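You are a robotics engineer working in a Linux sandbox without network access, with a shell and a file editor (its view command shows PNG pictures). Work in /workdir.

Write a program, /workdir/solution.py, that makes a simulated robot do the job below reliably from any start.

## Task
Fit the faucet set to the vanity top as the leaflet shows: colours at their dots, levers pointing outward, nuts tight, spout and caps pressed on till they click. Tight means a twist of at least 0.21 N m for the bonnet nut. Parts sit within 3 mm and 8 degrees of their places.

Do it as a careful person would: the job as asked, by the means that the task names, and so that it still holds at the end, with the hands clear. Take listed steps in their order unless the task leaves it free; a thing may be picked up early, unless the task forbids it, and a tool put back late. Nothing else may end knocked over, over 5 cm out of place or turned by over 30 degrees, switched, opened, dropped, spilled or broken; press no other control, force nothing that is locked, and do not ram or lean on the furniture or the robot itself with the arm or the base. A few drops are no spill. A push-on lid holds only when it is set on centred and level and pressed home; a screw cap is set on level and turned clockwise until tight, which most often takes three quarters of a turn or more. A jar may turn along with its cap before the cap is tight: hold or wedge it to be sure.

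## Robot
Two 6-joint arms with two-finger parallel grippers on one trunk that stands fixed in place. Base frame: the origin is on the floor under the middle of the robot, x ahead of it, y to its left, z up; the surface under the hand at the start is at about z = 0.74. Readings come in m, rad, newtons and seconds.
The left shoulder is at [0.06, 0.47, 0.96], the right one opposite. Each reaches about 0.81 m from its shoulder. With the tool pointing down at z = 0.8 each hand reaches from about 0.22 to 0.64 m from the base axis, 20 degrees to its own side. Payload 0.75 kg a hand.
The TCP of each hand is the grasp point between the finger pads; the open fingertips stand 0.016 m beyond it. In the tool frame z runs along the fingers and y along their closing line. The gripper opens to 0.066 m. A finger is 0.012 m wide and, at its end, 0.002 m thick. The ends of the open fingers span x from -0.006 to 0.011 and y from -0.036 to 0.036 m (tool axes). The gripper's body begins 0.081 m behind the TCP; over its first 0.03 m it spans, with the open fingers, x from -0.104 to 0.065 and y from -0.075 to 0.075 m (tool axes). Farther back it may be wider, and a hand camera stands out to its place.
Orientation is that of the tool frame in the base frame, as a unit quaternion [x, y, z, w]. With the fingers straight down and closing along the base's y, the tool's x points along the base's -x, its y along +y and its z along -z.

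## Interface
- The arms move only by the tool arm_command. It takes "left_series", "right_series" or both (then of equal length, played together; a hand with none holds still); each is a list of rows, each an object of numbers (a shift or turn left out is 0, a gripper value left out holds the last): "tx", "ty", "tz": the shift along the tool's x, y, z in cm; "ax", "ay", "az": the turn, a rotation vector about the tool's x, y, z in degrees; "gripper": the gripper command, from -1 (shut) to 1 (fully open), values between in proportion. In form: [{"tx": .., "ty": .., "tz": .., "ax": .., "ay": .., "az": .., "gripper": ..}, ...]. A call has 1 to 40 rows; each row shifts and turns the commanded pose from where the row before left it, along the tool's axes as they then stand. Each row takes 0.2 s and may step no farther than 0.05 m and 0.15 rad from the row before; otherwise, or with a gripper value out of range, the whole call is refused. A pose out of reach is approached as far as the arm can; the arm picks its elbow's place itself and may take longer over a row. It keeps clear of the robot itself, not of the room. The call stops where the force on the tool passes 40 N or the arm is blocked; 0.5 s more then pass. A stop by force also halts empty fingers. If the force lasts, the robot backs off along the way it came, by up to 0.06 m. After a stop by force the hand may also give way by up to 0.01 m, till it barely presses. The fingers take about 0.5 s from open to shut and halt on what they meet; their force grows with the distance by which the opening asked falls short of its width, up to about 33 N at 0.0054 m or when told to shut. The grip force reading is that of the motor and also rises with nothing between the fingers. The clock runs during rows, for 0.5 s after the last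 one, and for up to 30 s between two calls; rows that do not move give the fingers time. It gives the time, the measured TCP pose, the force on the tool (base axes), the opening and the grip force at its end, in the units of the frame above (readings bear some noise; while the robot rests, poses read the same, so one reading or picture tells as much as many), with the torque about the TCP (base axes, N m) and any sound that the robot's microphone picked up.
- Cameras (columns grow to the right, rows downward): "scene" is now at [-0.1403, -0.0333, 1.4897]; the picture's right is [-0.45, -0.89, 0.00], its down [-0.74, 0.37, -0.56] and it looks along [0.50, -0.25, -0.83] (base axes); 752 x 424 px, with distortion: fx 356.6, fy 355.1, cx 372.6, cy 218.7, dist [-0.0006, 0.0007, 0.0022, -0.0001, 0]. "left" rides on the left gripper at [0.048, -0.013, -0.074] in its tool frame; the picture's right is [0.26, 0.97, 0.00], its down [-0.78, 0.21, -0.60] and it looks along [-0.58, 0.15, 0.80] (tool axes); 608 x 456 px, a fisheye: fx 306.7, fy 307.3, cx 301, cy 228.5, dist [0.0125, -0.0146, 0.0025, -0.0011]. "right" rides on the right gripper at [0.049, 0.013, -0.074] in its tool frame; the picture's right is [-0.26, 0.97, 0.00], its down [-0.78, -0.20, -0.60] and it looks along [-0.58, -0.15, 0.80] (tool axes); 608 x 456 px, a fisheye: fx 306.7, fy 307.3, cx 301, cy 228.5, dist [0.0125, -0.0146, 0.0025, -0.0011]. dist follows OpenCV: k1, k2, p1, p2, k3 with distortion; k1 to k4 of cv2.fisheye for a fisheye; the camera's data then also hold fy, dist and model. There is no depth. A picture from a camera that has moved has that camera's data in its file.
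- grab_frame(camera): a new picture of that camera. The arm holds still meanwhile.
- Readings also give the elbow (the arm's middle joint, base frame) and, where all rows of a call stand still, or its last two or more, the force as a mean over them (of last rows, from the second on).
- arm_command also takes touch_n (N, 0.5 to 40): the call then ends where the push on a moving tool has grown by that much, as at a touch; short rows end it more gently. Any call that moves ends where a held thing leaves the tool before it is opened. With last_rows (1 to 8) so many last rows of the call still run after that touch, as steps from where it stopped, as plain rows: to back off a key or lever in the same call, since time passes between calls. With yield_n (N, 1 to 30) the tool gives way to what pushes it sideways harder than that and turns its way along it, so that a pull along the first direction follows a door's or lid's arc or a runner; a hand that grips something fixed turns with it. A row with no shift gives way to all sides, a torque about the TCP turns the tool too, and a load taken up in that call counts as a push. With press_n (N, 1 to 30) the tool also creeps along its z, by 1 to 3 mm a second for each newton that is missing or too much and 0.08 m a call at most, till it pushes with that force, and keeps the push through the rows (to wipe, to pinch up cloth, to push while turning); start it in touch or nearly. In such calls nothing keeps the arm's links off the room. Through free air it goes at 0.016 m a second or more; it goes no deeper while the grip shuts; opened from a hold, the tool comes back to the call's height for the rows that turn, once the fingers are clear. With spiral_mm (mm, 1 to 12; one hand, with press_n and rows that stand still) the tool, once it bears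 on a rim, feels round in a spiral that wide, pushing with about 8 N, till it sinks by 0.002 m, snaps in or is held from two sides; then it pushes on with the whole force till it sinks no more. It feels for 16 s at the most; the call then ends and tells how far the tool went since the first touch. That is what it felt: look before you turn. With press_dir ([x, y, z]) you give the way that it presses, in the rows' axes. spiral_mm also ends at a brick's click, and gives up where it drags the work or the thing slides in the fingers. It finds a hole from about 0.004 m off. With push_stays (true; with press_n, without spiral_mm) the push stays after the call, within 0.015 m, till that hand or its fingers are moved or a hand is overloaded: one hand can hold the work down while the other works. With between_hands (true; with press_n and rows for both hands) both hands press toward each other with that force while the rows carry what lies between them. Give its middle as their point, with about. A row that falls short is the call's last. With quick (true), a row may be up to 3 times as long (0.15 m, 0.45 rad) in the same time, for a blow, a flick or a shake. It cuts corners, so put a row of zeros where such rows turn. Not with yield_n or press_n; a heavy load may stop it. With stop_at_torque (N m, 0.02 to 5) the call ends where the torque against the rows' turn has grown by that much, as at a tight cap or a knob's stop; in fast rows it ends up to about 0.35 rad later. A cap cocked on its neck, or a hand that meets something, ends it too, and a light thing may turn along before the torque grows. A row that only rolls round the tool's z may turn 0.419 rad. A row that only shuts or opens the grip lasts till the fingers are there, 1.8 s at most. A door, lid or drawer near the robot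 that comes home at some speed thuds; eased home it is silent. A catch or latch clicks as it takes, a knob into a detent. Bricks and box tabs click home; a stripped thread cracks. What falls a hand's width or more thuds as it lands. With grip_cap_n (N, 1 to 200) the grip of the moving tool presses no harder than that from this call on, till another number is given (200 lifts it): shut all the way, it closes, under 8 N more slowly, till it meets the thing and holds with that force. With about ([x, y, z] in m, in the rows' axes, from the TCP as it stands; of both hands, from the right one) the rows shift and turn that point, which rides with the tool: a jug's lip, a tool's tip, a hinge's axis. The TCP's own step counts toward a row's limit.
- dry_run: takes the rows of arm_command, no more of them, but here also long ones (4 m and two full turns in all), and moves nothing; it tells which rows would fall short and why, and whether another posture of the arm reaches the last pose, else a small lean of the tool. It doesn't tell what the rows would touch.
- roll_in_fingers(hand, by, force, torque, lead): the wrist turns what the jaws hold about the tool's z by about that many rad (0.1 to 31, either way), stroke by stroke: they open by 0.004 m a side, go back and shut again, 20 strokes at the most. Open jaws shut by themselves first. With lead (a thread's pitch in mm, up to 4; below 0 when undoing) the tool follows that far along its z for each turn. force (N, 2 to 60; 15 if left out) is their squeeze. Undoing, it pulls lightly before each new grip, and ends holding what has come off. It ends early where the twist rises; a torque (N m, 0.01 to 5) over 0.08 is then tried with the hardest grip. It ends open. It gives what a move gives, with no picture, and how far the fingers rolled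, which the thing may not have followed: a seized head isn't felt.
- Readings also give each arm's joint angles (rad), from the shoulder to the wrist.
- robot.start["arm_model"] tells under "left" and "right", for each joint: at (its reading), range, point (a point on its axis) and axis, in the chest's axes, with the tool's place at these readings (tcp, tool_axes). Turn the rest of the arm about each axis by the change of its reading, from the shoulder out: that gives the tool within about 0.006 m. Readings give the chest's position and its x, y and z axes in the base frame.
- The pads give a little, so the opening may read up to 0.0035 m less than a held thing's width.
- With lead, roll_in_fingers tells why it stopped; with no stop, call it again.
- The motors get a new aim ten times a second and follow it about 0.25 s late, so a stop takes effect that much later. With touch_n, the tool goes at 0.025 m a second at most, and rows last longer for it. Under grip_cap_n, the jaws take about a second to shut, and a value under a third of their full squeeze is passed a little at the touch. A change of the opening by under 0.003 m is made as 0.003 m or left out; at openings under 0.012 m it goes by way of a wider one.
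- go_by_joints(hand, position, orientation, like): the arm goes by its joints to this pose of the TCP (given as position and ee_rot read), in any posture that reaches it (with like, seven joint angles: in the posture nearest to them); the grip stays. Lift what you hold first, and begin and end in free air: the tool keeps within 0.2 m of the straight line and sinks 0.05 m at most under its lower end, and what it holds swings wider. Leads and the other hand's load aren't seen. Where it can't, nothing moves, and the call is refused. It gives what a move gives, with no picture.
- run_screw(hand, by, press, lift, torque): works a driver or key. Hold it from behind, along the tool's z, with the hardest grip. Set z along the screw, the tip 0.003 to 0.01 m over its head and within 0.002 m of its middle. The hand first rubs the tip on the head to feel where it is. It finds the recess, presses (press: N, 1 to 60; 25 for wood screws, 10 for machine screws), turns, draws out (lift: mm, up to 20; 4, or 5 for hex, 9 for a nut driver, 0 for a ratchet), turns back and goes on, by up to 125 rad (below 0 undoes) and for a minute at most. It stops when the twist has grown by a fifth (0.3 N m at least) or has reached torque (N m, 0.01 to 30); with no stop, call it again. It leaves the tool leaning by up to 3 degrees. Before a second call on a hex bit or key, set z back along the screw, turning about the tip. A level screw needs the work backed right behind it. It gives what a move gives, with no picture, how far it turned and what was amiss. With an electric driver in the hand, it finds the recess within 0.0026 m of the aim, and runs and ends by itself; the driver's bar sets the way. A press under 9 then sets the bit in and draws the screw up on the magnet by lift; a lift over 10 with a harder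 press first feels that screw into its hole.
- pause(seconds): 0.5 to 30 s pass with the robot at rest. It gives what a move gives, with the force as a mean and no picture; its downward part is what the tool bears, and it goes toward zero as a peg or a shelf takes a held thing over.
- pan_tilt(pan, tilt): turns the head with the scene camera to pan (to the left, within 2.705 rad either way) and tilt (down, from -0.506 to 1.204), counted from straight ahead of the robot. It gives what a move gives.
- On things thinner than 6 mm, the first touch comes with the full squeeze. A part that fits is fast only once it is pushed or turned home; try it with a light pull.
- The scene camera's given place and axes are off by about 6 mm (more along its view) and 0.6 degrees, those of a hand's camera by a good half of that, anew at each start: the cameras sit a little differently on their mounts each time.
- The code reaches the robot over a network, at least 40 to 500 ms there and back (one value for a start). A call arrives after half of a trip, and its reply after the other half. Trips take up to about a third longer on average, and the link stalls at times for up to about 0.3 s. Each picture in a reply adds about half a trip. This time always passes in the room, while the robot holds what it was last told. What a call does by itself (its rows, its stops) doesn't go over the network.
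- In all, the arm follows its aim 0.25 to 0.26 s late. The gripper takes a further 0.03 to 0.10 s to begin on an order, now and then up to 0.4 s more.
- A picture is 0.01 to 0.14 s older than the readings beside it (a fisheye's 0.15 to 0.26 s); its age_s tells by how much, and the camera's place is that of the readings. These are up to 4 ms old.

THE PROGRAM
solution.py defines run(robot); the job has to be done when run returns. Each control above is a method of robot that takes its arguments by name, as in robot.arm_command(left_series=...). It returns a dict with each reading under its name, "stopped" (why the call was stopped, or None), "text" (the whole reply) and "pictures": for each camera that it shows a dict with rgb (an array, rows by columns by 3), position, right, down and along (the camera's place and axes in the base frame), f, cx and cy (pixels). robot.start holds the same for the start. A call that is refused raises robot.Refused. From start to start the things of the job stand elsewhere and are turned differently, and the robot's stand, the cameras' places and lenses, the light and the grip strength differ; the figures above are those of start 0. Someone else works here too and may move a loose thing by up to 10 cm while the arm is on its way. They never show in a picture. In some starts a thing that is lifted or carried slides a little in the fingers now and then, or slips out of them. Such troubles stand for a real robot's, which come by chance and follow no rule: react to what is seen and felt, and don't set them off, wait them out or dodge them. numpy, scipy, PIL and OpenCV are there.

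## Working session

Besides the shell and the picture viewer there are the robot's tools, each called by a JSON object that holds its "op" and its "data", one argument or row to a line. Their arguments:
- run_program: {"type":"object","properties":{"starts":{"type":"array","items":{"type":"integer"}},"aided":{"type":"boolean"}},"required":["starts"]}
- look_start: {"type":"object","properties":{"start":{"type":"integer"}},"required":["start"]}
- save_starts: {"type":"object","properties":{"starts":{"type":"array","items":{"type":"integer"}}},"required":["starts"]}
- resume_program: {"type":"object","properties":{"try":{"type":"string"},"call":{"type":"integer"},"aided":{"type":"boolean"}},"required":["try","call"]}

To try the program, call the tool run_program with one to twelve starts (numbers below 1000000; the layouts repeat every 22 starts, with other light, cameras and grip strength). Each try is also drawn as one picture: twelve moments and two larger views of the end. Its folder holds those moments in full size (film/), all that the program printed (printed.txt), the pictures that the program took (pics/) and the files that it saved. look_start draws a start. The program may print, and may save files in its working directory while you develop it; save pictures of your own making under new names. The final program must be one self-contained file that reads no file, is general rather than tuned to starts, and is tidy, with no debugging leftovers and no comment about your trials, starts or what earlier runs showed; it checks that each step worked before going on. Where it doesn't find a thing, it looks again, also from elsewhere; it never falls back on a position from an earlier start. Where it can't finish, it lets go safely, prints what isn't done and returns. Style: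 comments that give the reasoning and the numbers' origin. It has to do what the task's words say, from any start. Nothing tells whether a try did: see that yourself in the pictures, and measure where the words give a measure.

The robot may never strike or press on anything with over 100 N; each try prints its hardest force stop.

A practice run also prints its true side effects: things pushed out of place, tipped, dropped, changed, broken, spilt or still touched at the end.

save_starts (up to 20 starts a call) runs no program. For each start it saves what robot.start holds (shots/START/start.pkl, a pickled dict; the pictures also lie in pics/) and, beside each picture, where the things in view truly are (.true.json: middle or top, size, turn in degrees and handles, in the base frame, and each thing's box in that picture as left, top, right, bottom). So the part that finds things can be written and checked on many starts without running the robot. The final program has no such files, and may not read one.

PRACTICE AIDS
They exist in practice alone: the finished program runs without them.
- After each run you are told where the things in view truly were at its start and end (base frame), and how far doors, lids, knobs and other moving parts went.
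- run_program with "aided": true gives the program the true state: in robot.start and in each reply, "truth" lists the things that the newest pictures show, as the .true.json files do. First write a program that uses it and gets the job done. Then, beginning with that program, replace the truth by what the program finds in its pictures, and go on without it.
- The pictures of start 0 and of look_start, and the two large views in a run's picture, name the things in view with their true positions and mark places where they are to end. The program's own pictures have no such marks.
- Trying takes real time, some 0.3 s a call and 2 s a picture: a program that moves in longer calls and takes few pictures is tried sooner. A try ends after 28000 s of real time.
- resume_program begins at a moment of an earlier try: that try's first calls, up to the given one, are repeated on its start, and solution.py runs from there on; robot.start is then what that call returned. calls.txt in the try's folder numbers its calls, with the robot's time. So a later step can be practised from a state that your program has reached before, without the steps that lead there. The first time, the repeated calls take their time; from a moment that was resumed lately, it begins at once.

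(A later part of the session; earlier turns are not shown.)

View /workdir/pics/m1.png

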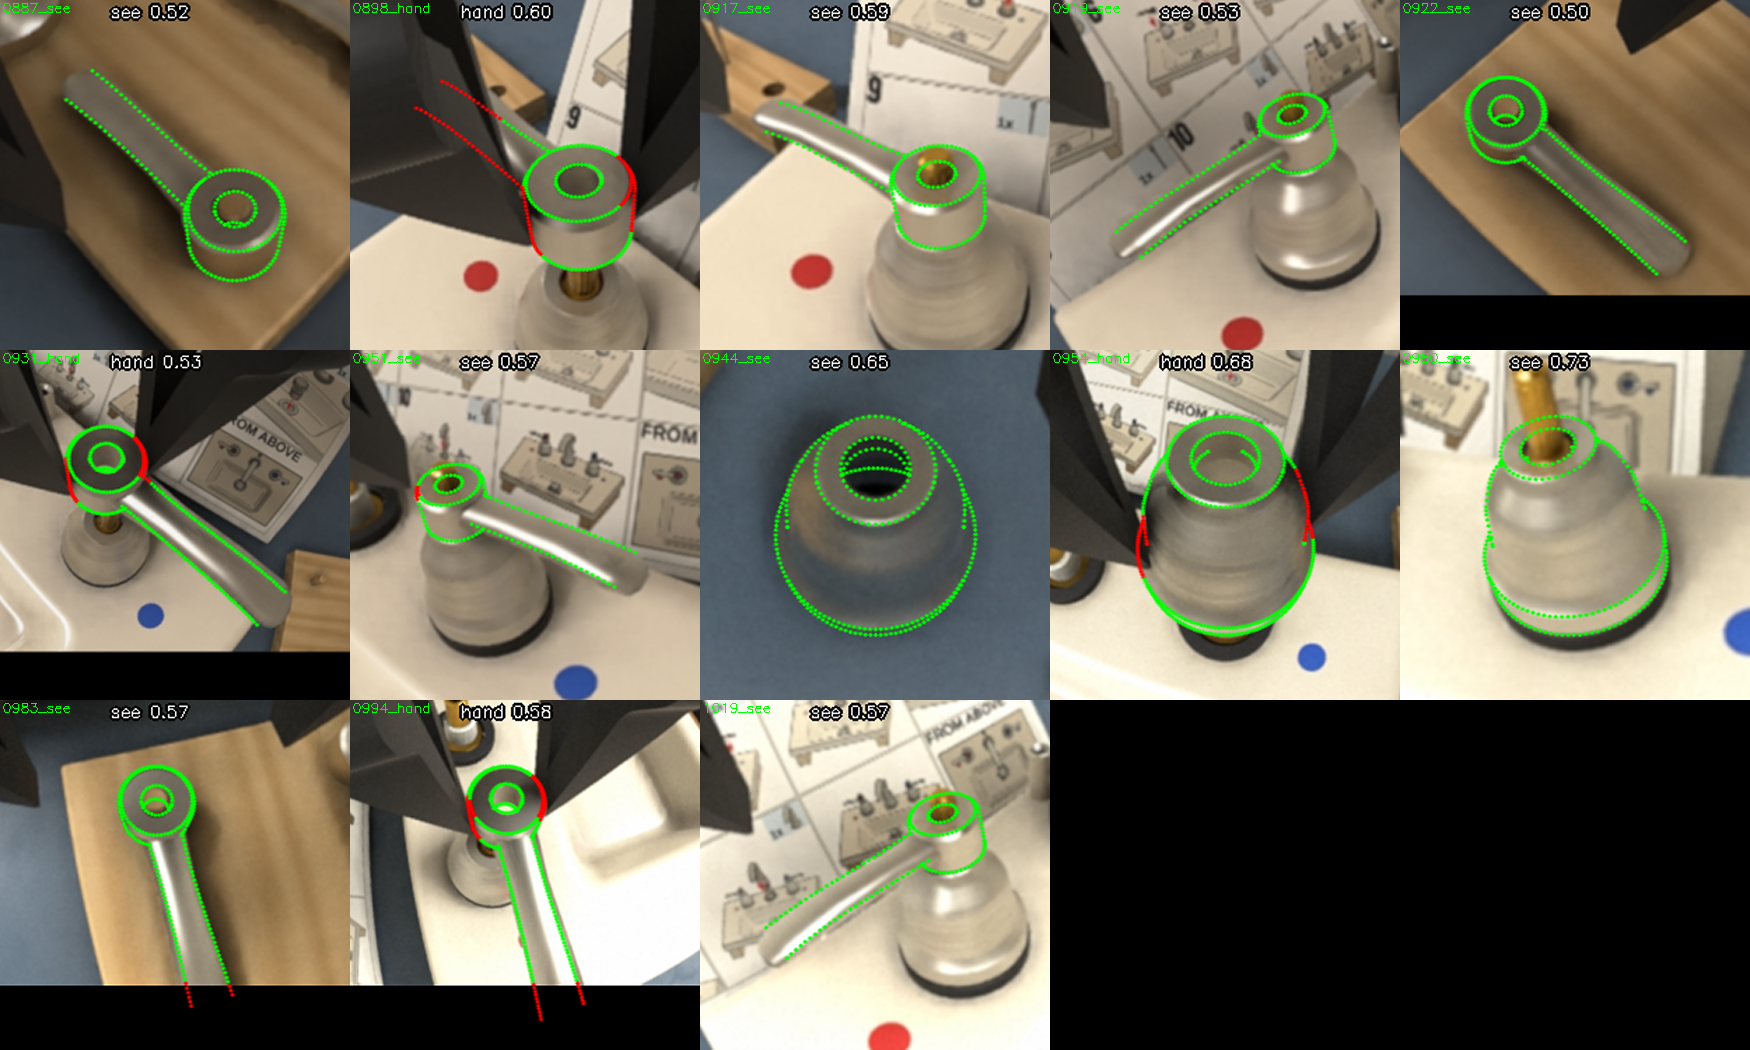

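```bash
cd /workdir; ls; wc -l src/*.py dev/lib.py dev/tr.py dev/full.py; cat dev/full.py; free -m; df -h /workdir | tail -1
```

```text
dev
pics
runs
shots
solution.py
src
start0
    89 src/a_geom.py
   320 src/c_vision.py
   200 src/d_shapes.py
   306 src/e_arm.py
    59 src/f_room.py
   336 src/g_world.py
   231 src/k_plan.py
   393 src/m_job.py
    66 dev/lib.py
    56 dev/tr.py
    24 dev/full.py
  2080 total
exec(open('/workdir/dev/lib.py').read());exec(open('/workdir/dev/tr.py').read())
def done(job,part,end):
    print(TR['r'].n,'  done',part.kind.name,'|',truth_near(end.p,.03))
    save_state(job,'done_%d.pkl'%TR['r'].n)
def sits(job,part,off,skew): print(TR['r'].n,'  sits',f1(off*1000),f1(skew/DEG))
HOOK.update(down=lambda *a:0,done=done,sits=sits)
def work(job,todo):
    bad=[]
    for step in todo:
        if any(norm(step[1]-b)<.001 for b in bad): continue
        try: job.fit(*step)
        except Trouble as e:
            trace('GIVEUP',e);bad.append(step[1]);job.astray=None
            for a in job.arms:
                if a.load: job.scene.parts.remove(a.load);a.load=None
                if a.pose.p[2]<1.02: a.relax();a.open(a.opening+.02);a.follow(ascent(a,a.q,1.03));a.open();a.look()
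            if len(bad)>1: break
def run(robot):
    robot,st=begin(robot)
    try:
        job=Job(robot);job.survey();TR['go']=1;print(len(job.scene.parts),'parts',job.scene.vanity.pose.p);save_state(job,'done_%d.pkl'%robot.n)
        work(job,steps(job.scene.red_side))
        for a in job.arms: job.park(a)
    except Exception: trace('fail');traceback.print_exc(limit=-3,file=sys.stdout)
               total        used        free      shared  buff/cache   available
Mem:            3984         348        2882          13         985        3636
Swap:              0           0           0
/dev/vda        252G  3.7G   78G   5% /
```

```bash
cd /workdir; cat src/m_job.py
```

```text
# ---------------------------------------------------------------- the job

def in_hand_doubt(held, pad, sway):
    """How a part may sit otherwise than thought: the fingers centre it between them, but it can
    slide along them and sway about their closing line."""
    frame = held.inv @ Pose(pad)
    carry = block_diag(frame.R, frame.R)
    carry[:3, 3:] = np.cross(frame.p, frame.R.T).T
    return carry @ np.diag([1.5 * MM, 0.8 * MM, 1.5 * MM, 0.4 * DEG, sway, 0.7 * DEG]) ** 2 @ carry.T


class Job:
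    def __init__(self, robot):
        self.robot = robot
        self.right, self.left = self.arms = Arm(robot, 'right'), Arm(robot, 'left')
        self.scene = Scene(self.arms)
        self.astray, self.misses = None, []

    # ---- getting about

    @staticmethod
    def rest_pose(arm):
        return Pose(arm.shoulder + (0.24, 0, 0.12), hand_axes(0))

    def other(self, arm):
        return self.left if arm is self.right else self.right

    def terrain(self, arm, part=None):
        """What stands in this arm's way: the other hand, and all things but the part."""
        other = self.other(arm)
        return self.scene.terrain([part, arm.load], [other.pose(body) for body in hand_bodies(other.opening)])

    def park(self, arm):
        if arm.load is None and norm(arm.pose.p - self.rest_pose(arm).p) > 0.05:
            arm.follow(route(arm, self.rest_pose(arm), self.terrain(arm)))

    def travel(self, arm, goal):
        # Where a part has just changed hands, the right one is on top and has to leave first.
        if arm is self.left or norm(self.left.pose.p - arm.pose.p) > 0.2:
            self.park(self.other(arm))
        arm.follow(route(arm, goal, self.terrain(arm)))
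        self.park(self.other(arm))

    # ---- looking

    def survey(self):
        views = []
        tours = {self.right: [(0.48, -0.15, 0.42, -20, 0, 0), (0.42, -0.25, 0.45, -35, 0, 0),
                              (0.47, -0.33, 0.40, 20, 5, -15), (0.42, -0.4, 0.42, 50, 0, 0)],
                 self.left: [(0.3, 0, 0.36, 20, -15, 10), (0.38, -0.15, 0.42, -20, 0, 0), (0.42, -0.2, 0.45, 25, 0, 0)]}
        self.left.move(self.rest_pose(self.left), 0.17)
        for arm, tour in tours.items():
            snaps = []
            for x, y, distance, *angles in tour:
                goal = viewpoint(arm, np.array([x, y, TABLE]), distance, *np.multiply(angles, DEG))
                arm.follow(arm.sweep(arm.q, arm.reach(goal)))
                snaps.append(arm.snap())
            if arm is self.right:
                arm.follow(arm.sweep(arm.q, arm.reach(self.rest_pose(arm))))
            arm.find_mount(snaps)
            views += [HandView(arm, *snap) for snap in snaps]
        self.scene.find_vanity(views)
        tours = {self.left: [(-0.17, 0.24, 60, -24), (-0.24, 0.3, 30, -24), (-0.17, 0.36, 60, -24),
                             (-0.03, 0.42, 30, -24), (-0.03, 0.42, -30, -12)],
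                 self.right: [(-0.03, -0.3, -60, -24), (-0.03, -0.24, -30, -24), (-0.17, -0.36, 0, -24),
                              (-0.17, -0.34, 60, -24), (-0.17, -0.44, 55, -24)]}
        for arm, tour in tours.items():
            for x, y, *angles in tour:
                target = self.scene.vanity.pose((x, y, TABLE - DECK))
                self.travel(arm, viewpoint(arm, target, 0.35, *np.multiply(angles, DEG)))
                views.append(arm.look())
                self.scene.sight_vanity(views[-1])
        self.scene.learn_colours(views)
        self.scene.find_leaflet(views[:7])
        if self.scene.find_parts(views, least=0.45):
            self.search_table()

    def areas(self, near):
        """The middles of the patches into which the table falls, the nearest first."""
        middles = self.scene.vanity.pose(np.r_[box((-170, 60), both(290, 480), [-85]), box((-90, 90), [0], [-85])])
        return sorted(middles, key=lambda middle: norm(middle - near))

    def look_round(self, target, distance, tilts=(-24, -5, 15)):
        """Views of a place from several sides, taken as they are asked for."""
        arm = min(self.arms, key=lambda arm: norm(target - arm.shoulder))
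        terrain = self.scene.terrain()
        poses = lookouts(arm, target, distance, tilts, terrain)
        for pose in (poses + lookouts(arm, target, distance + 0.04, range(-30, 31, 15), terrain))[:3]:
            self.travel(arm, pose)
            if arm.opening < OPEN - 3 * MM:
                arm.open()
            view = arm.look()
            self.scene.sight_vanity(view)
            yield view

    def search_table(self):
        """Looks again, patch by patch, till the set is complete. A part in shadow shows less of its outline."""
        for middle in self.areas(self.right.shoulder):
            if not self.scene.find_parts(list(self.look_round(middle, 0.3)), least=0.33):
                break

    def choose(self, kind, near):
        loose = [part for part in self.scene.parts if part.kind is kind and not part.fitted]
        if not loose:
            self.search_table()
            raise Trouble(f'the {kind.name} was not found')
        return min(loose, key=lambda part: norm(part.pose.p - near))

    def hunt(self, goal):
        """Finds the part that has gone astray. It may also be back in its holder, or on its goal."""
        part, last = self.astray.part, self.astray.place
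        seats = [part] + [Thing(part.kind, goal.pose.shifted(Z * up), clear=goal.clear - up)
                          for up in np.arange(0, goal.clear, 6 * MM)]
        for middle in [np.r_[last[:2], min(self.scene.terrain().height(last), DECK)]] + self.areas(last):
            found = self.scene.find_stray(part.kind, list(self.look_round(middle, 0.3)), middle, 0.17, seats)
            if found:
                views = list(self.look_round(found.middle, 0.17 + np.ptp(part.kind.points) / 2))
                found = self.scene.find_stray(part.kind, views, found.middle, 0.04, seats)
            if found:
                self.astray = None
                return self.scene.enter(views, found)
        raise Trouble(f'the {part.kind.name} is nowhere to be seen')

    def look_in_hand(self, arm):
        """Measures how the part sits in the fingers. One view tells its tilt less well than the
        pose in which it was gripped, which therefore stands unless the part has plainly slid."""
        part, view = arm.load, arm.look()
        shape, pad = part.kind.shape, arm.grip.pad
        best = view.fit(shape, view.hand @ arm.held, in_hand_doubt(arm.held, pad, 0.4 * DEG), reaches=(5, 3, 2, 1.5, 1.2))
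        doubt, bar = in_hand_doubt(arm.held, pad, 3 * DEG), best.score + 0.1
        shifts = grid(20 * MM, 0.7 * MM, view.hand.R[:, 0], view.hand.R[:, 2])
        shifts = shifts[(shifts[:, 2] < 6 * MM) & (norm(shifts[:, :2]) < 5 * MM)]   # a slide goes mostly downward
        for pivot in (0, 6, -6, 12, -12, 20, -20):
            pose = view.slide(shape, view.hand @ arm.held.turned(turn(Y * pivot * DEG), pad), shifts)
            match = view.fit(shape, pose, doubt, reaches=(5, 3, 2, 1.5, 1.2))
            if match.score > bar:
                best, bar = match, match.score + 0.03
        trace('hand', view, part, best)
        if best.score > 0.35:
            arm.held = view.hand.inv @ best.pose
        view.cover(best.pose(part.kind.points))
        self.scene.sight_vanity(view)

    # ---- carrying

    def pick(self, part, carry):
        arm, grip, handed = carry.arm, carry.grip, self.left.load is part
        grasp = part.pose @ carry.grasp
        hover = grasp.shifted(Z * (min(part.points[:, 2].max() - grasp(grip.pad)[2], 30 * MM) + 25 * MM))
        terrain = self.scene.terrain([part])
        hover = hover.shifted(terrain.leeway(hover(hand_points(grip.gape))))
        roomy = terrain.headroom(hover(hand_points(OPEN)), 8 * MM) > 8 * MM
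        arm.grip = grip
        arm.open(OPEN if roomy else grip.gape)
        self.travel(arm, hover)
        before, view = part.middle, arm.look()
        self.scene.unsettle(part, *(4 * MM, 4 * MM, 2 * DEG) * handed)
        for corners in fingers(FINGER_BLADE, self.left.opening) * handed:
            view.cover(self.left.pose(corners), 1)
        self.misses.append(grasp)
        if not self.scene.sight(view, part, 0.35) or norm(part.middle - before) > 12 * MM:
            if handed:
                raise Trouble(f'the {part.kind.name} is not seen in the other hand')
            raise Astray(part, before, 'is not where it was')
        arm.open(grip.gape)
        arm.ease(part.pose @ carry.grasp, grip.pad)
        held = arm.pose.inv @ part.pose
        if norm(held(grip.point) - grip.pad) > 4 * MM:
            raise Trouble(f'the fingers did not get down beside the {part.kind.name}')
        arm.shut(grip.force)
        trace('shut', arm, grip)
        if not max(grip.width - 4 * MM, grip.width / 2) < arm.opening < grip.width + 3 * MM:
            raise Trouble(f'the {part.kind.name} was missed')
        self.misses.pop()
        # The fingers have centred the part and set it parallel to their faces.
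        held = held.turned(swing(held.R @ grip.axis, held.R @ grip.axis * [1, 0, 1]), held(grip.point))
        arm.load, arm.held = part, held.shifted(-Y * held(grip.point)[1])
        if handed:
            self.release(self.left)
            self.left.move(self.left.pose @ Pose(-Z * 50 * MM))
        lifted = arm.pose.shifted(Z * 35 * MM)
        arm.move(lifted.shifted(terrain.leeway(lifted(cloud_of(arm))) * (part.clear == 0)), 0.04)

    def poise(self, carry):
        """Brings the part's foot plumb over its place, just clear of it."""
        arm, above = carry.arm, carry.end.shifted(Z * (carry.stop.clear + 4 * MM))
        self.travel(arm, above.shifted(Z * 16 * MM) @ arm.held.inv)
        self.look_in_hand(arm)
        arm.ease(above @ arm.held.inv, arm.held.p)

    @staticmethod
    def lower(arm, place, gate, free):
        """Lets the part down in short steps until it bears, which is when the push exceeds the free
        one. It is steered till it is in its gate. Gives its foot's height over its place."""
        for _ in range(40):
            off = place - arm.pose(arm.held.p)
            height = -off[2]
            trace('lower', arm, off)
            if arm.push() > free + 2.2 or height < -4 * MM:
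                break
            step = np.clip(0.6 * min(height, abs(height - gate)), 2.5 * MM, 6 * MM)
            arm.inch(-Z * step, 0.7 * off * (height > gate - 4 * MM), arm.held.p)
        return height

    @staticmethod
    def release(arm):
        arm.load = None
        arm.relax()
        arm.open(arm.grip.gape)

    @staticmethod
    def withdraw(arm, part):
        arm.follow(ascent(arm, arm.q, part.points[:, 2].max() + 35 * MM)[1:])

    def set_down(self, carry):
        arm, part = carry.arm, carry.arm.load
        self.lower(arm, carry.end.p, 5 * MM, arm.free_push())
        part.put(Pose([*arm.pose(arm.held.p)[:2], carry.end.p[2]], carry.end.R))
        self.release(arm)
        self.withdraw(arm, part)

    def fetch(self, part, goal):
        """Brings the part over its goal in the right hand, by way of other stops if need be."""
        for _ in range(5):
            for arm in self.arms:
                if arm.load:
                    part.put(arm.pose @ arm.held)
            carry = Planner(self.scene, part, goal, self.misses).next_carry()
            if carry.arm.load is None:
                self.pick(part, carry)
            self.poise(carry)
            if carry.stop is goal:
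                return carry
            if not carry.stop.aloft:
                self.set_down(carry)
        raise Trouble(f'the {part.kind.name} could not be brought over')

    # ---- fitting

    def grip_nut(self, arm, stroke):
        """Turns the open hand back to the start of the stroke and grips there."""
        now = np.argmin([norm(arm.pose.twist_to(hand)[3:]) for hand in stroke])
        back = [hand.shifted(Z * 12 * MM) for hand in stroke[now::-1]]
        arm.follow(arm.line(arm.pose, back[0], 0.05) + [arm.reach(hand) for hand in back])
        arm.ease(stroke[0], NUT_GRIP.pad)
        arm.shut(HARDEST)
        if abs(arm.opening - NUT_GRIP.width) > 4 * MM:
            raise Trouble('the bonnet nut was missed')

    def tighten(self, nut, home):
        arm, foot = self.right, home.p + Z * 2 * MM   # halfway down its thread
        stroke, snug, turned = plan_strokes(arm, foot, self.scene.terrain([nut])), False, 0
        trace('strokes', len(stroke), np.arccos(-stroke[0].axis[2]) / DEG)
        arm.grip = NUT_GRIP
        arm.open(NUT_GRIP.gape)
        self.travel(arm, stroke[0].shifted(Z * 12 * MM))
        while turned < 6 * 360:   # the thread has some three turns
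            self.grip_nut(arm, stroke)
            start, held, twists = arm.pose, arm.pose.inv(foot), []
            # The fingers slip and wander off a tight nut, so the turn goes in short pieces, and
            # in very short ones from a fresh grip once the nut has met resistance.
            pieces = np.arange(1.5, 21, 1.5)[:, None] if snug else np.array_split(
                np.arange(1, len(stroke)) * 5, int(np.ceil(len(stroke) / 5 - 0.2)))
            aims = [arm.aim()]
            for angles in pieces:
                aims = aims[-1:] + [arm.chain.joints(start.turned(turn(-Z * angle * DEG), foot)) + BEARING
                                    for angle in angles]
                stopped = arm.drive(aims, stop_at_torque=1.0 if snug else 0.25)
                twists.append(arm.torque[2])
                wandered = norm((arm.pose(held) - foot)[:2]) > 3.5 * MM
                trace('turn', arm, foot - arm.pose(held))
                if stopped or wandered or (np.mean(twists[-3:]) > 0.38 if snug else twists[-1] > 0.22):
                    break
            else:
                stopped = wandered = False
            turned += angles[-1]
            arm.relax()
            arm.open(NUT_GRIP.gape)
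            # The wrist's own friction, 0.04 N m, is in the reading.
            if snug and np.convolve(twists, np.ones(3) / 3).max() > TIGHT + 0.1:
                if not self.sits(nut, home):
                    raise Trouble('the bonnet nut binds before it is down')
                return
            snug = bool(stopped or wandered or twists[-1] > 0.22)
        raise Trouble('the bonnet nut does not get tight')

    @staticmethod
    def wiggle(arm, place, radius, push):
        """Rubs the part round its place with a light push, until it sinks."""
        start, inward = arm.pose(arm.held.p), arm.bearing(place) + np.pi
        for angle in np.arange(6) * np.pi / 3:
            off = place + about_z(inward + angle)[:, 0] * radius - arm.pose(arm.held.p)
            arm.bear(np.clip(push - arm.push(), -2, 2), off, arm.held.p)
            trace('wiggle', arm, place - arm.pose(arm.held.p))
            if arm.pose(arm.held.p)[2] < start[2] - 2 * MM:
                break

    def set_on(self, carry):
        arm, place, fit = carry.arm, carry.end.p, FITS[carry.arm.load.kind]
        for attempt in range(2):
            if attempt:
                self.poise(carry)   # it may have slid in the fingers
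            free = arm.free_push()
            for radius in (0, 1.2 * MM, 2 * MM, 3 * MM):
                if radius:
                    self.wiggle(arm, place, radius, free + 3)
                if self.lower(arm, place, fit.gate - fit.rest, free) < 2.8 * MM:
                    return
        raise Trouble(f'the {arm.load.kind.name} does not go on')

    @staticmethod
    def press(arm):
        arm.shut(HARDEST)
        start = arm.pose(arm.grip.pad)
        for _ in range(16):
            trace('press', arm, start - arm.pose(arm.grip.pad))
            if arm.clicked:
                return
            if arm.push() < 26:   # push fits take 24 N at the most
                arm.bear(3, 0.7 * (start - arm.pose(arm.grip.pad)), arm.grip.pad)
        raise Trouble(f'the {arm.load.kind.name} did not click')

    def sits(self, part, pose):
        """Looks whether the part has that pose."""
        part.pose, seen = pose, False
        self.scene.unsettle(part, 1.2 * MM, 5 * MM, 3 * DEG, 6 * DEG)
        for view in self.look_round(part.middle, 0.15 + part.kind.top / 2, tilts=(30,)):
            if self.scene.sight(view, part):
                seen = True
                trace('sits', self, part, part.middle - pose(part.kind.middle), pose.twist_to(part.pose)[3:])
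                if part.is_at(pose):
                    return True
        if not seen and not part.fitted:
            raise Astray(part, pose.p, 'is not seen in its place')
        return False

    def place(self, kind, home):
        """Sets a part of this kind on its place, and presses it home if it is a push fit."""
        arm, fit, pressed = self.right, FITS[kind], kind in (*CAPS, SPOUT)
        goal = Stop(home.shifted(Z * (fit.rest - fit.home)), fit.clear - fit.rest)
        part = self.hunt(goal) if self.astray else arm.load or self.left.load or self.choose(kind, home.p)
        if pressed or arm.load or not part.is_at(goal.pose):
            if not (pressed and arm.load and arm.clicked):
                self.set_on(self.fetch(part, goal))
            trace('down', self, part, home)
            if pressed:
                self.press(arm)
            part.put(home, sunk=-fit.home, clear=goal.clear)
            self.release(arm)
            self.withdraw(arm, part)
            if not pressed and not self.sits(part, goal.pose):
                raise Trouble(f'the {kind.name} does not sit right')
        part.fitted = True
        return part

    # ---- keeping at it

    def recover(self):
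        """Opens the fingers that hold nothing."""
        for arm in self.arms:
            if arm.grip and not arm.load and arm.opening < arm.grip.gape - 3 * MM:
                self.release(arm)

    def persist(self, action, *arguments, tries=9):
        for left in range(tries)[::-1]:
            try:
                self.recover()
                return action(*arguments)
            except (Trouble, self.robot.Refused) as trouble:
                trace('FAIL', trouble)
                if isinstance(trouble, Astray):
                    self.astray, self.left.load, self.right.load = trouble, None, None
                    self.scene.parts.remove(trouble.part)
                if not left:
                    raise Trouble(trouble) from None

    def fit(self, kind, place, yaw=0.0):
        home = self.scene.vanity.pose @ Pose(place + Z * FITS[kind].home, turn(Z * yaw))
        self.misses, self.right.clicked = [], False
        part = self.persist(self.place, kind, home)
        if kind is NUT:
            self.persist(self.tighten, part, home, tries=3)
        part.pose = home
        trace('done', self, part, home)


def steps(red_side):
    """The leaflet's steps in their order: a kind of part, its place and, if that matters, its heading."""
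    hot, cold = VALVES[red_side], VALVES[1 - red_side]
    return [(CARTRIDGES[0], hot), (CARTRIDGES[1], cold), (NUT, hot), (NUT, cold),
            (RING, cold), (RING, hot), (RING, SHANK), (SLEEVE, SHANK), (BELL, hot), (BELL, cold),
            (LEVER, hot, heading(hot)), (LEVER, cold, heading(cold)), (CAPS[0], hot), (CAPS[1], cold),
            (STOPPER, DRAIN), (PIN, GUIDE), (SPOUT, SHANK, heading(DRAIN))]
```

```bash
cd /workdir; cat src/g_world.py
```

```text
# ---------------------------------------------------------------- where things are

class Thing:
    """Something on the table. In a holder, it may be sunk in, and has to rise to be clear."""

    def __init__(self, kind, pose, holder=None, sunk=-1.0, clear=0.0):
        self.kind, self.pose, self.holder, self.sunk, self.clear = kind, pose, holder, sunk, clear
        self.fitted = False

    def put(self, pose, sunk=-1.0, clear=0.0):
        self.pose, self.holder, self.sunk, self.clear = pose, None, sunk, clear

    @property
    def points(self):
        return self.pose(self.kind.points)

    @property
    def middle(self):
        return self.pose(self.kind.middle)

    def nudge(self, twist):
        self.pose = self.pose.nudged(twist)

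    def is_at(self, pose):
        """Within the task's 3 mm and 8 degrees; a part that hasn't dropped in shows by its height."""
        off, skew = self.middle - pose(self.kind.middle), pose.twist_to(self.pose)[3:]
        return norm(off[:2]) < 3 * MM and abs(off[2]) < 2.5 * MM and norm(skew[:3 - self.kind.round]) < 6 * DEG


class Belief:
    """A Kalman filter over the errors of both arms and the poses of the things. Each sighting
    tells where a thing is and, at the same time, how far the arm is from where it reads."""
    # What no calibration removes: the encoders' ticks, as they show at the camera.
    JITTER = spread(0.25 * MM, 0.3 * MM, 0.07 * DEG, 0.07 * DEG)

    def __init__(self):
        self.spans, self.covariance = {}, np.zeros((0, 0))

    def doubt(self, owner, covariance):
        """Enters an arm or thing anew, forgetting how well it was known."""
        if owner not in self.spans:
            self.spans[owner] = slice(len(self.covariance), len(self.covariance) + len(covariance))
            self.covariance = np.pad(self.covariance, (0, len(covariance)))
        span = self.spans[owner]
        self.covariance[span] = self.covariance[:, span] = 0
        self.covariance[span, span] = covariance

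    def expect(self, view, thing):
        """How the thing's apparent twist depends on the state, and its covariance."""
        arm, tiny = view.arm, 1e-6
        cameras = [Chain(*arm.build, arm.errors + step).pose(view.q) @ arm.mount
                   for step in np.eye(len(arm.errors)) * tiny]
        cameras += [view.pose.nudged(step) for step in np.eye(6) * tiny]
        shifts = np.transpose([thing.pose.twist_to(view.pose @ c.inv @ thing.pose) for c in cameras]) / tiny
        slopes = np.zeros((6, len(self.covariance)))
        slopes[:, self.spans[arm]], slopes[:, self.spans[thing]] = shifts[:, :-6], np.eye(6)
        return slopes, slopes @ self.covariance @ slopes.T + shifts[:, -6:] @ self.JITTER @ shifts[:, -6:].T

    def learn(self, thing, match, slopes, doubt):
        """Takes in a match that was fitted with that doubt round the thing's pose."""
        gain = self.covariance @ slopes.T @ np.linalg.inv(doubt)
        change = gain @ thing.pose.twist_to(match.pose)
        remains = np.linalg.inv(np.linalg.inv(doubt) + match.information)
        self.covariance -= gain @ (doubt - remains) @ gain.T
        self.covariance = (self.covariance + self.covariance.T) / 2
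        for owner, span in self.spans.items():
            owner.nudge(change[span])


def dots_in(view, channel):
    """Where round spots of a primary colour on white lie, if they are at the deck's height."""
    rgb = view.rgb.astype(np.float32)
    strong = rgb[..., channel] > 1.45 * np.delete(rgb, channel, 2).max(2) * (1 if channel == 0 else 0.85) + 5
    count, _, stats, centres = cv2.connectedComponentsWithStats((strong & (view.clear > 0)).astype(np.uint8))
    found = []
    for area, centre in zip(stats[1:, cv2.CC_STAT_AREA], centres[1:]):
        place = view.on_level(centre, DECK)
        rim = disc(8, 16)[0]
        if area > 15 and 0.4 < area / (cv2.contourArea(view.project(place + rim).astype(np.float32)) + 1) < 1.8:
            around = view.sample(rgb, view.project(place + 2 * rim)).min(1)
            if np.median(around) > 2 * view.sample(rgb, centre).min():
                found.append(place)
    return found


def colours_of(picture, white, cloth):
    """Sorts pixels by value and by red and blue over green, all relative to the deck's white."""
    rgb = np.float32((picture + 2.0) / white)
    value, red, blue = rgb.max(-1), rgb[..., 0] / rgb[..., 1], rgb[..., 2] / rgb[..., 1]
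    like_cloth = np.hypot(red - cloth[0] / cloth[1], blue - cloth[2] / cloth[1]) < 0.1
    plain = (np.hypot(red - 1, blue - 1.03) < 0.17) & ~like_cloth
    change = np.log((picture + np.float32(20)) / (cv2.medianBlur(picture, 121) + np.float32(20)))
    odd = cv2.dilate(np.uint8(np.ptp(change, axis=-1) / 0.12 + abs(change.mean(-1)) / 0.3 > 1), np.ones((3, 3)))
    tests = ((CLOTH, like_cloth), (BLACK, (value < 0.2) | plain & (value < 0.42)),
             (GREY, plain & (value > 0.33) & (value < 0.85)), (WHITE, plain & (value > 0.7)),
             (WOOD, (abs(red - 1.2) < 0.12) & (abs(blue - 0.74) < 0.11)), (BRASS, (abs(red - 1.25) < 0.25) & (blue < 0.63)),
             (RED, (red > 1.7) & (value > 0.2)), (BLUE, (blue > 1.55) & (value > 0.25)), (ODD, odd))
    return sum(test.astype(np.uint16) * np.uint16(colour) for colour, test in tests)


class Mosaic:
    """How far several views agree on a colour, at any height above a patch of ground."""
    STEP = 3 * MM

    def __init__(self, views, centre, reach, terrain=None):
        xs, ys = np.meshgrid(*(np.arange(c - r, c + r, self.STEP) for c, r in zip(centre, reach)), indexing='ij')
        heights = terrain.height(np.dstack([xs, ys])) if terrain else np.full(xs.shape, TABLE)
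        self.views, self.ground, self.layers, self.shares = views, np.dstack([xs, ys, heights]), {}, {}

    def share(self, colour, level):
        if level not in self.layers:
            pixels = [view.project(self.ground + Z * level * self.STEP) for view in self.views]
            shown = np.array([view.shows(p) & (unit(view.pose.p - self.ground)[..., 2] > 0.55)
                              for view, p in zip(self.views, pixels)])
            seen = [view.sample(view.colours, p, cv2.INTER_NEAREST) for view, p in zip(self.views, pixels)]
            self.layers[level] = seen * shown, shown.sum(0)
        if (colour, level) not in self.shares:
            seen, count = self.layers[level]
            self.shares[colour, level] = np.float32((seen & colour > 0).sum(0) / (count + 0.3))
        return self.shares[colour, level]

    def likely(self, looks, postures, free, count):
        """The poses whose colours are most like the looks, with their scores."""
        scores = []
        for posture in postures:
            score = 1
            for colour, points in looks:
                cells = np.round(posture(points) / self.STEP).astype(int)
                size = abs(cells[:, :2]).max()
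                stencil = np.zeros((2 * size + 1,) * 2)
                stencil[cells[:, 0] + size, cells[:, 1] + size] = 1
                share = self.share(colour, round(cells[:, 2].mean()))
                score = score * abs(cv2.filter2D(share, -1, stencil / stencil.sum(), borderType=cv2.BORDER_CONSTANT))
            scores.append(score ** (1 / len(looks)))
        best, which = np.max(scores, 0), np.argmax(scores, 0)
        best = 0.9 * best + 0.1 * cv2.GaussianBlur(best, (0, 0), 3)   # gives a plateau a peak
        peaks = np.argwhere((best == cv2.dilate(best, np.ones((9, 9)))) & (best > 0.2) & free)
        return [(postures[which[peak]].shifted(self.ground[peak]), best[peak])
                for peak in sorted(map(tuple, peaks), key=lambda peak: -best[peak])[:count]]


def seek(view, shape, pose, doubt, reach):
    """Fits a shape that may lie as far as the reach beside the line of sight to its pose."""
    sight = pose.p - view.pose.p
    across = unit(np.cross(sight, view.pose.R[:, 0]))
    shifts = grid(reach, max(norm(sight) / view.focal[0], reach / 25), across, np.cross(unit(sight), across))
    return view.fit(shape, view.slide(shape, pose, shifts), doubt, pose)


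class Scene:
    """The vanity and the parts, as far as they have been seen."""

    def __init__(self, arms):
        self.arms, self.belief, self.vanity, self.parts = arms, Belief(), None, []
        self.furniture, self.whites, self.cloths = [STAND], {}, {}

    def find_vanity(self, views):
        """Finds the vanity by its two dots and calibrates both arms on it."""
        pairs = [(view, red, blue) for view in views for red in dots_in(view, 0) for blue in dots_in(view, 2)]
        pairs.sort(key=lambda pair: abs(norm(pair[1] - pair[2]) - norm(DOTS[0] - DOTS[1])))
        for first, red, blue in pairs[:8]:
            self.red_side = int(red[1] < blue[1])
            R = turn(Z * heading(np.cross(blue - red if self.red_side else red - blue, Z)))
            self.vanity = Thing(Kind('vanity', VANITY), Pose((red + blue) / 2 - R @ DOTS.mean(0), R))
            self.reopen(spread(0.03, 1e-6, yaw=0.1))
            if self.sight_vanity(first):
                break
        else:
            raise Trouble('the vanity was not found')
        views = sorted(views, key=lambda view: norm(view.pose.p - first.pose.p))
        missed = [view for view in views[1:] if not self.sight_vanity(view)]
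        for view in missed:
            self.sight_vanity(view)
        # The first corrections are too large to be linear, so the filter starts over from there.
        # From now on the vanity stays put: all other poses are relative to it.
        self.reopen(spread(1e-6, 1e-6))
        used = [view.arm for view in views if self.sight_vanity(view)]
        if min(used.count(arm) for arm in self.arms) < 2:
            raise Trouble('the vanity was seen too seldom')

    def reopen(self, vanity_doubt):
        self.belief.doubt(self.vanity, vanity_doubt)
        for arm in self.arms:
            self.belief.doubt(arm, ARM_DOUBT)

    def exposed(self, thing):
        """The thing's shape, less what the vanity's fittings hide of it."""
        others = [self.vanity] * int(thing.pose.p[2] > TABLE + 0.05) + [part for part in self.parts if part.fitted]
        return Exposed(thing.kind.shape, thing.sunk,
                       [(other.kind.shape, thing.pose.inv @ other.pose) for other in others
                        if other is not thing and norm(other.pose.p - thing.pose.p) < 0.15])

    def sight_vanity(self, view):
        vanity, shape = self.vanity, self.exposed(self.vanity)
        slopes, doubt = self.belief.expect(view, vanity)
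        unsure = np.sqrt(doubt[0, 0] + doubt[1, 1])
        match = view.fit(shape, vanity.pose, doubt)
        if match.score < 0.65 and match.seen > 0.2 and unsure > 2 * MM:
            shifts = [dot - vanity.pose(DOTS[side]) for channel, side in ((0, self.red_side), (2, 1 - self.red_side))
                      for dot in dots_in(view, channel)]
            for shift in [np.zeros(3)] + [shift for shift in shifts if norm(shift) < 4 * unsure]:
                rough = view.fit(Group(*DECK_MARKS), vanity.pose.shifted(shift), doubt, vanity.pose,
                                 (25, 18, 12, 8, 5))
                match = max(match, view.fit(shape, rough.pose, doubt, vanity.pose), key=lambda m: m.score)
        trace('vanity', view, vanity, match)
        if match.score < 0.55 or match.seen < 0.2:
            return False
        self.belief.learn(vanity, match, slopes, doubt)
        return True

    def terrain(self, without=(), more=()):
        bodies = [*more] + [self.vanity.pose(points) for points in VANITY_BODIES]
        return Terrain(bodies + self.furniture + [part.points for part in self.parts if part not in without])

    def learn_colours(self, views):
        """Each camera has its own cast: takes white from the deck, and the table's colour beside it."""
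        def commonest(arm, points):
            pixels = [(view, view.project(self.vanity.pose(points))) for view in views if view.arm is arm]
            samples = np.concatenate([v.sample(v.rgb, p)[v.shows(p)] for v, p in pixels]) + 2.0
            alike = norm(unit(samples)[:, None] - unit(samples)) < 0.025
            return np.median(samples[alike[alike.sum(1).argmax()]], 0)

        self.whites = {arm: commonest(arm, box((-200, -100, 30), (-180, -50, 50, 180), [0])) for arm in self.arms}
        rim = self.vanity.pose(np.linspace(CORNERS, np.roll(CORNERS, -1, 0), 20, axis=1).reshape(-1, 3))
        for view in views:
            cv2.fillPoly(view.clear, [np.int32(view.project(rim))], 0)
        beside = box(range(-220, 0, 30), (-500, -420, -340, 340, 420, 500), [-85])
        self.cloths = {arm: commonest(arm, beside) / self.whites[arm] for arm in self.arms}

    def find_leaflet(self, views):
        """The leaflet stands behind the vanity, where the hands have to keep clear of it."""
        edges, shifts, found = Wire(*map(line, SHEET, np.roll(SHEET, 1, 0), [12] * 4)), grid(0.13, 5 * MM), []
        for yaw in np.arange(-24, 25, 3) * DEG:
            pose = self.vanity.pose @ Pose((0.22, 0, TABLE - DECK), turn(Z * yaw))
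            scores = np.divide(*np.sum([view.tally(edges, pose, shifts) for view in views], 0))
            found.append((scores.max(), pose.shifted(shifts[scores.argmax()])))
        score, pose = max(found, key=lambda pair: pair[0])
        trace('leaflet', score * 100, self.vanity.pose.inv(pose.p) * 1000, heading(pose.R[:, 0]) / DEG)
        self.furniture.append(pose(filled(LEAFLET, 0.03)))

    def unsettle(self, thing, level=4 * MM, height=0.5 * MM, tilt=0.7 * DEG, yaw=4 * DEG):
        self.belief.doubt(thing, spread(level, height, tilt, yaw, thing.pose.R))

    def sight(self, view, thing, least=0.45):
        """Corrects the thing's pose, and the arm's, by a view; tells whether the view shows it."""
        slopes, doubt = self.belief.expect(view, thing)
        shape, unsure = self.exposed(thing), np.sqrt(np.trace(doubt[:3, :3]))
        if thing.kind.holds:
            match = view.fit(shape, thing.pose, doubt, reaches=(12, 8, 5, 3, 2)[3 * int(unsure < 3 * MM):])
        else:
            match = seek(view, shape, thing.pose, doubt, 2 * unsure)
        twist = thing.pose.twist_to(match.pose)
        trace('sight', view, thing, match)
        if match.score < least or match.seen < 0.25 or twist @ np.linalg.solve(doubt, twist) > 5 ** 2:
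            return False
        self.belief.learn(thing, match, slopes, doubt)
        return True

    @staticmethod
    def witnesses(views, thing):
        """The three nearest views that show the thing."""
        shares = {view: view.shows(view.project(thing.points)).mean() for view in views}
        return sorted((view for view in views if shares[view] > 0.45),
                      key=lambda view: norm(view.pose.p - thing.middle) / shares[view])[:3]

    def support(self, views, thing):
        """How well the edges in the best views bear out that the thing is about there."""
        shape, doubt = self.exposed(thing), spread(4 * MM, 1 * MM, 1 * DEG, 4 * DEG, thing.pose.R)
        scores = [(view.fit(shape, thing.pose, doubt, reaches=(12, 8, 5, 3, 2)) if thing.kind.holds else
                   seek(view, shape, thing.pose, doubt, 5 * MM)).score for view in self.witnesses(views, thing)]
        return np.mean(sorted(scores)[-2:]) if scores else 0.0

    def align(self, views, thing):
        """Slides the thing to where the views show most of its outline; gives that share."""
        shifts = grid(10 * MM, 1.25 * MM)
        tallies = [view.tally(thing.kind.shape, thing.pose, shifts) for view in self.witnesses(views, thing)]
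        if len(tallies) < 2:
            return 0.0
        shares = np.divide(*np.sum(tallies, 0))
        thing.pose = thing.pose.shifted(shifts[shares.argmax()])
        return shares.max()

    def enter(self, views, thing):
        self.unsettle(thing, *(4 * MM, 1.5 * MM, 3 * DEG) * int(thing.pose.axis[2] < 0.9))
        for view in self.witnesses(views, thing):
            self.sight(view, thing, 0.4)
        self.parts.append(thing)
        return thing

    def mosaic(self, views, centre, reach, terrain=None):
        for view in views:
            if view.colours is None:
                view.colours = colours_of(view.rgb, self.whites[view.arm], self.cloths[view.arm])
        return Mosaic(views, centre, reach, terrain)

    def vacant(self, ground):
        """Which of these points nothing known takes up."""
        marks = [self.vanity.pose(shape.hull() + place) for shape, place in VANITY.members[1:]]
        taken = self.terrain(more=[points + Z * 2 * MM for points in marks]).height(ground)
        return (taken < ground[..., 2] + MM) & (taken < DECK + MM)

    def standing(self, kind, mosaic, count, least):
        """Things of this kind that stand on the table, found by their colours; the likeliest first."""
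        found = mosaic.likely(kind.looks, kind.postures([-Z], 5), self.vacant(mosaic.ground), count + 5)
        rated = [(score, self.support(mosaic.views, Thing(kind, pose)), Thing(kind, pose)) for pose, score in found]
        rated.sort(key=lambda rating: -rating[0] * rating[1] ** 2)
        trace('hunt', kind, rated)
        return [thing for _, support, thing in rated[:count] if support > least]

    def find_parts(self, views, least):
        """Enters what is still missing of the set; tells what the views don't show."""
        mosaic, missing = self.mosaic(views, self.vanity.pose.p, (0.33, 0.6)), []
        for kind, count in INVENTORY.items():
            count -= sum(part.kind is kind for part in self.parts)
            found = self.standing(kind, mosaic, count, least) if count else []
            missing += [kind.name] * (count - len(found))
            for thing in found:
                self.enter(views, thing)
                for content, seat, clear in kind.holds:
                    self.enter(views, Thing(content, thing.pose @ seat, thing, kind.top - seat.p[2] - 0.1 * MM, clear))
        return missing

    def find_stray(self, kind, views, centre, reach, seats):
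        """Finds a part that may have come to rest anyhow, or in one of some seats; None if it can't."""
        ground = self.terrain([part for part in self.parts if not part.kind.holds])
        mosaic = self.mosaic(views, centre, (reach + 0.05,) * 2, ground)
        free = self.vacant(mosaic.ground) & (norm((mosaic.ground - centre)[..., :2]) < reach)
        step = 5 if np.ptp(kind.points) > 0.06 else 12   # degrees: a step moves its ends by some 4 mm
        found = [pair for posture in kind.postures([-Z, *kind.falls], step)
                 for pair in mosaic.likely([(ODD, kind.points)], [posture], free, 6)]
        found.sort(key=lambda pair: -pair[1])
        shares = {thing: self.align(views, thing) for thing in (Thing(kind, pose) for pose, _ in found[:160])}
        things = sorted(shares, key=shares.get)[-8:] + [seat for seat in seats if norm(seat.middle - centre) < reach + 0.1]
        rated = sorted(((self.support(views, thing), thing) for thing in things), key=lambda pair: -pair[0])
        trace('hunt', kind, [(shares.get(thing, 0), support, thing) for support, thing in rated])
        return rated[0][1] if rated and rated[0][0] > 0.45 else None
```

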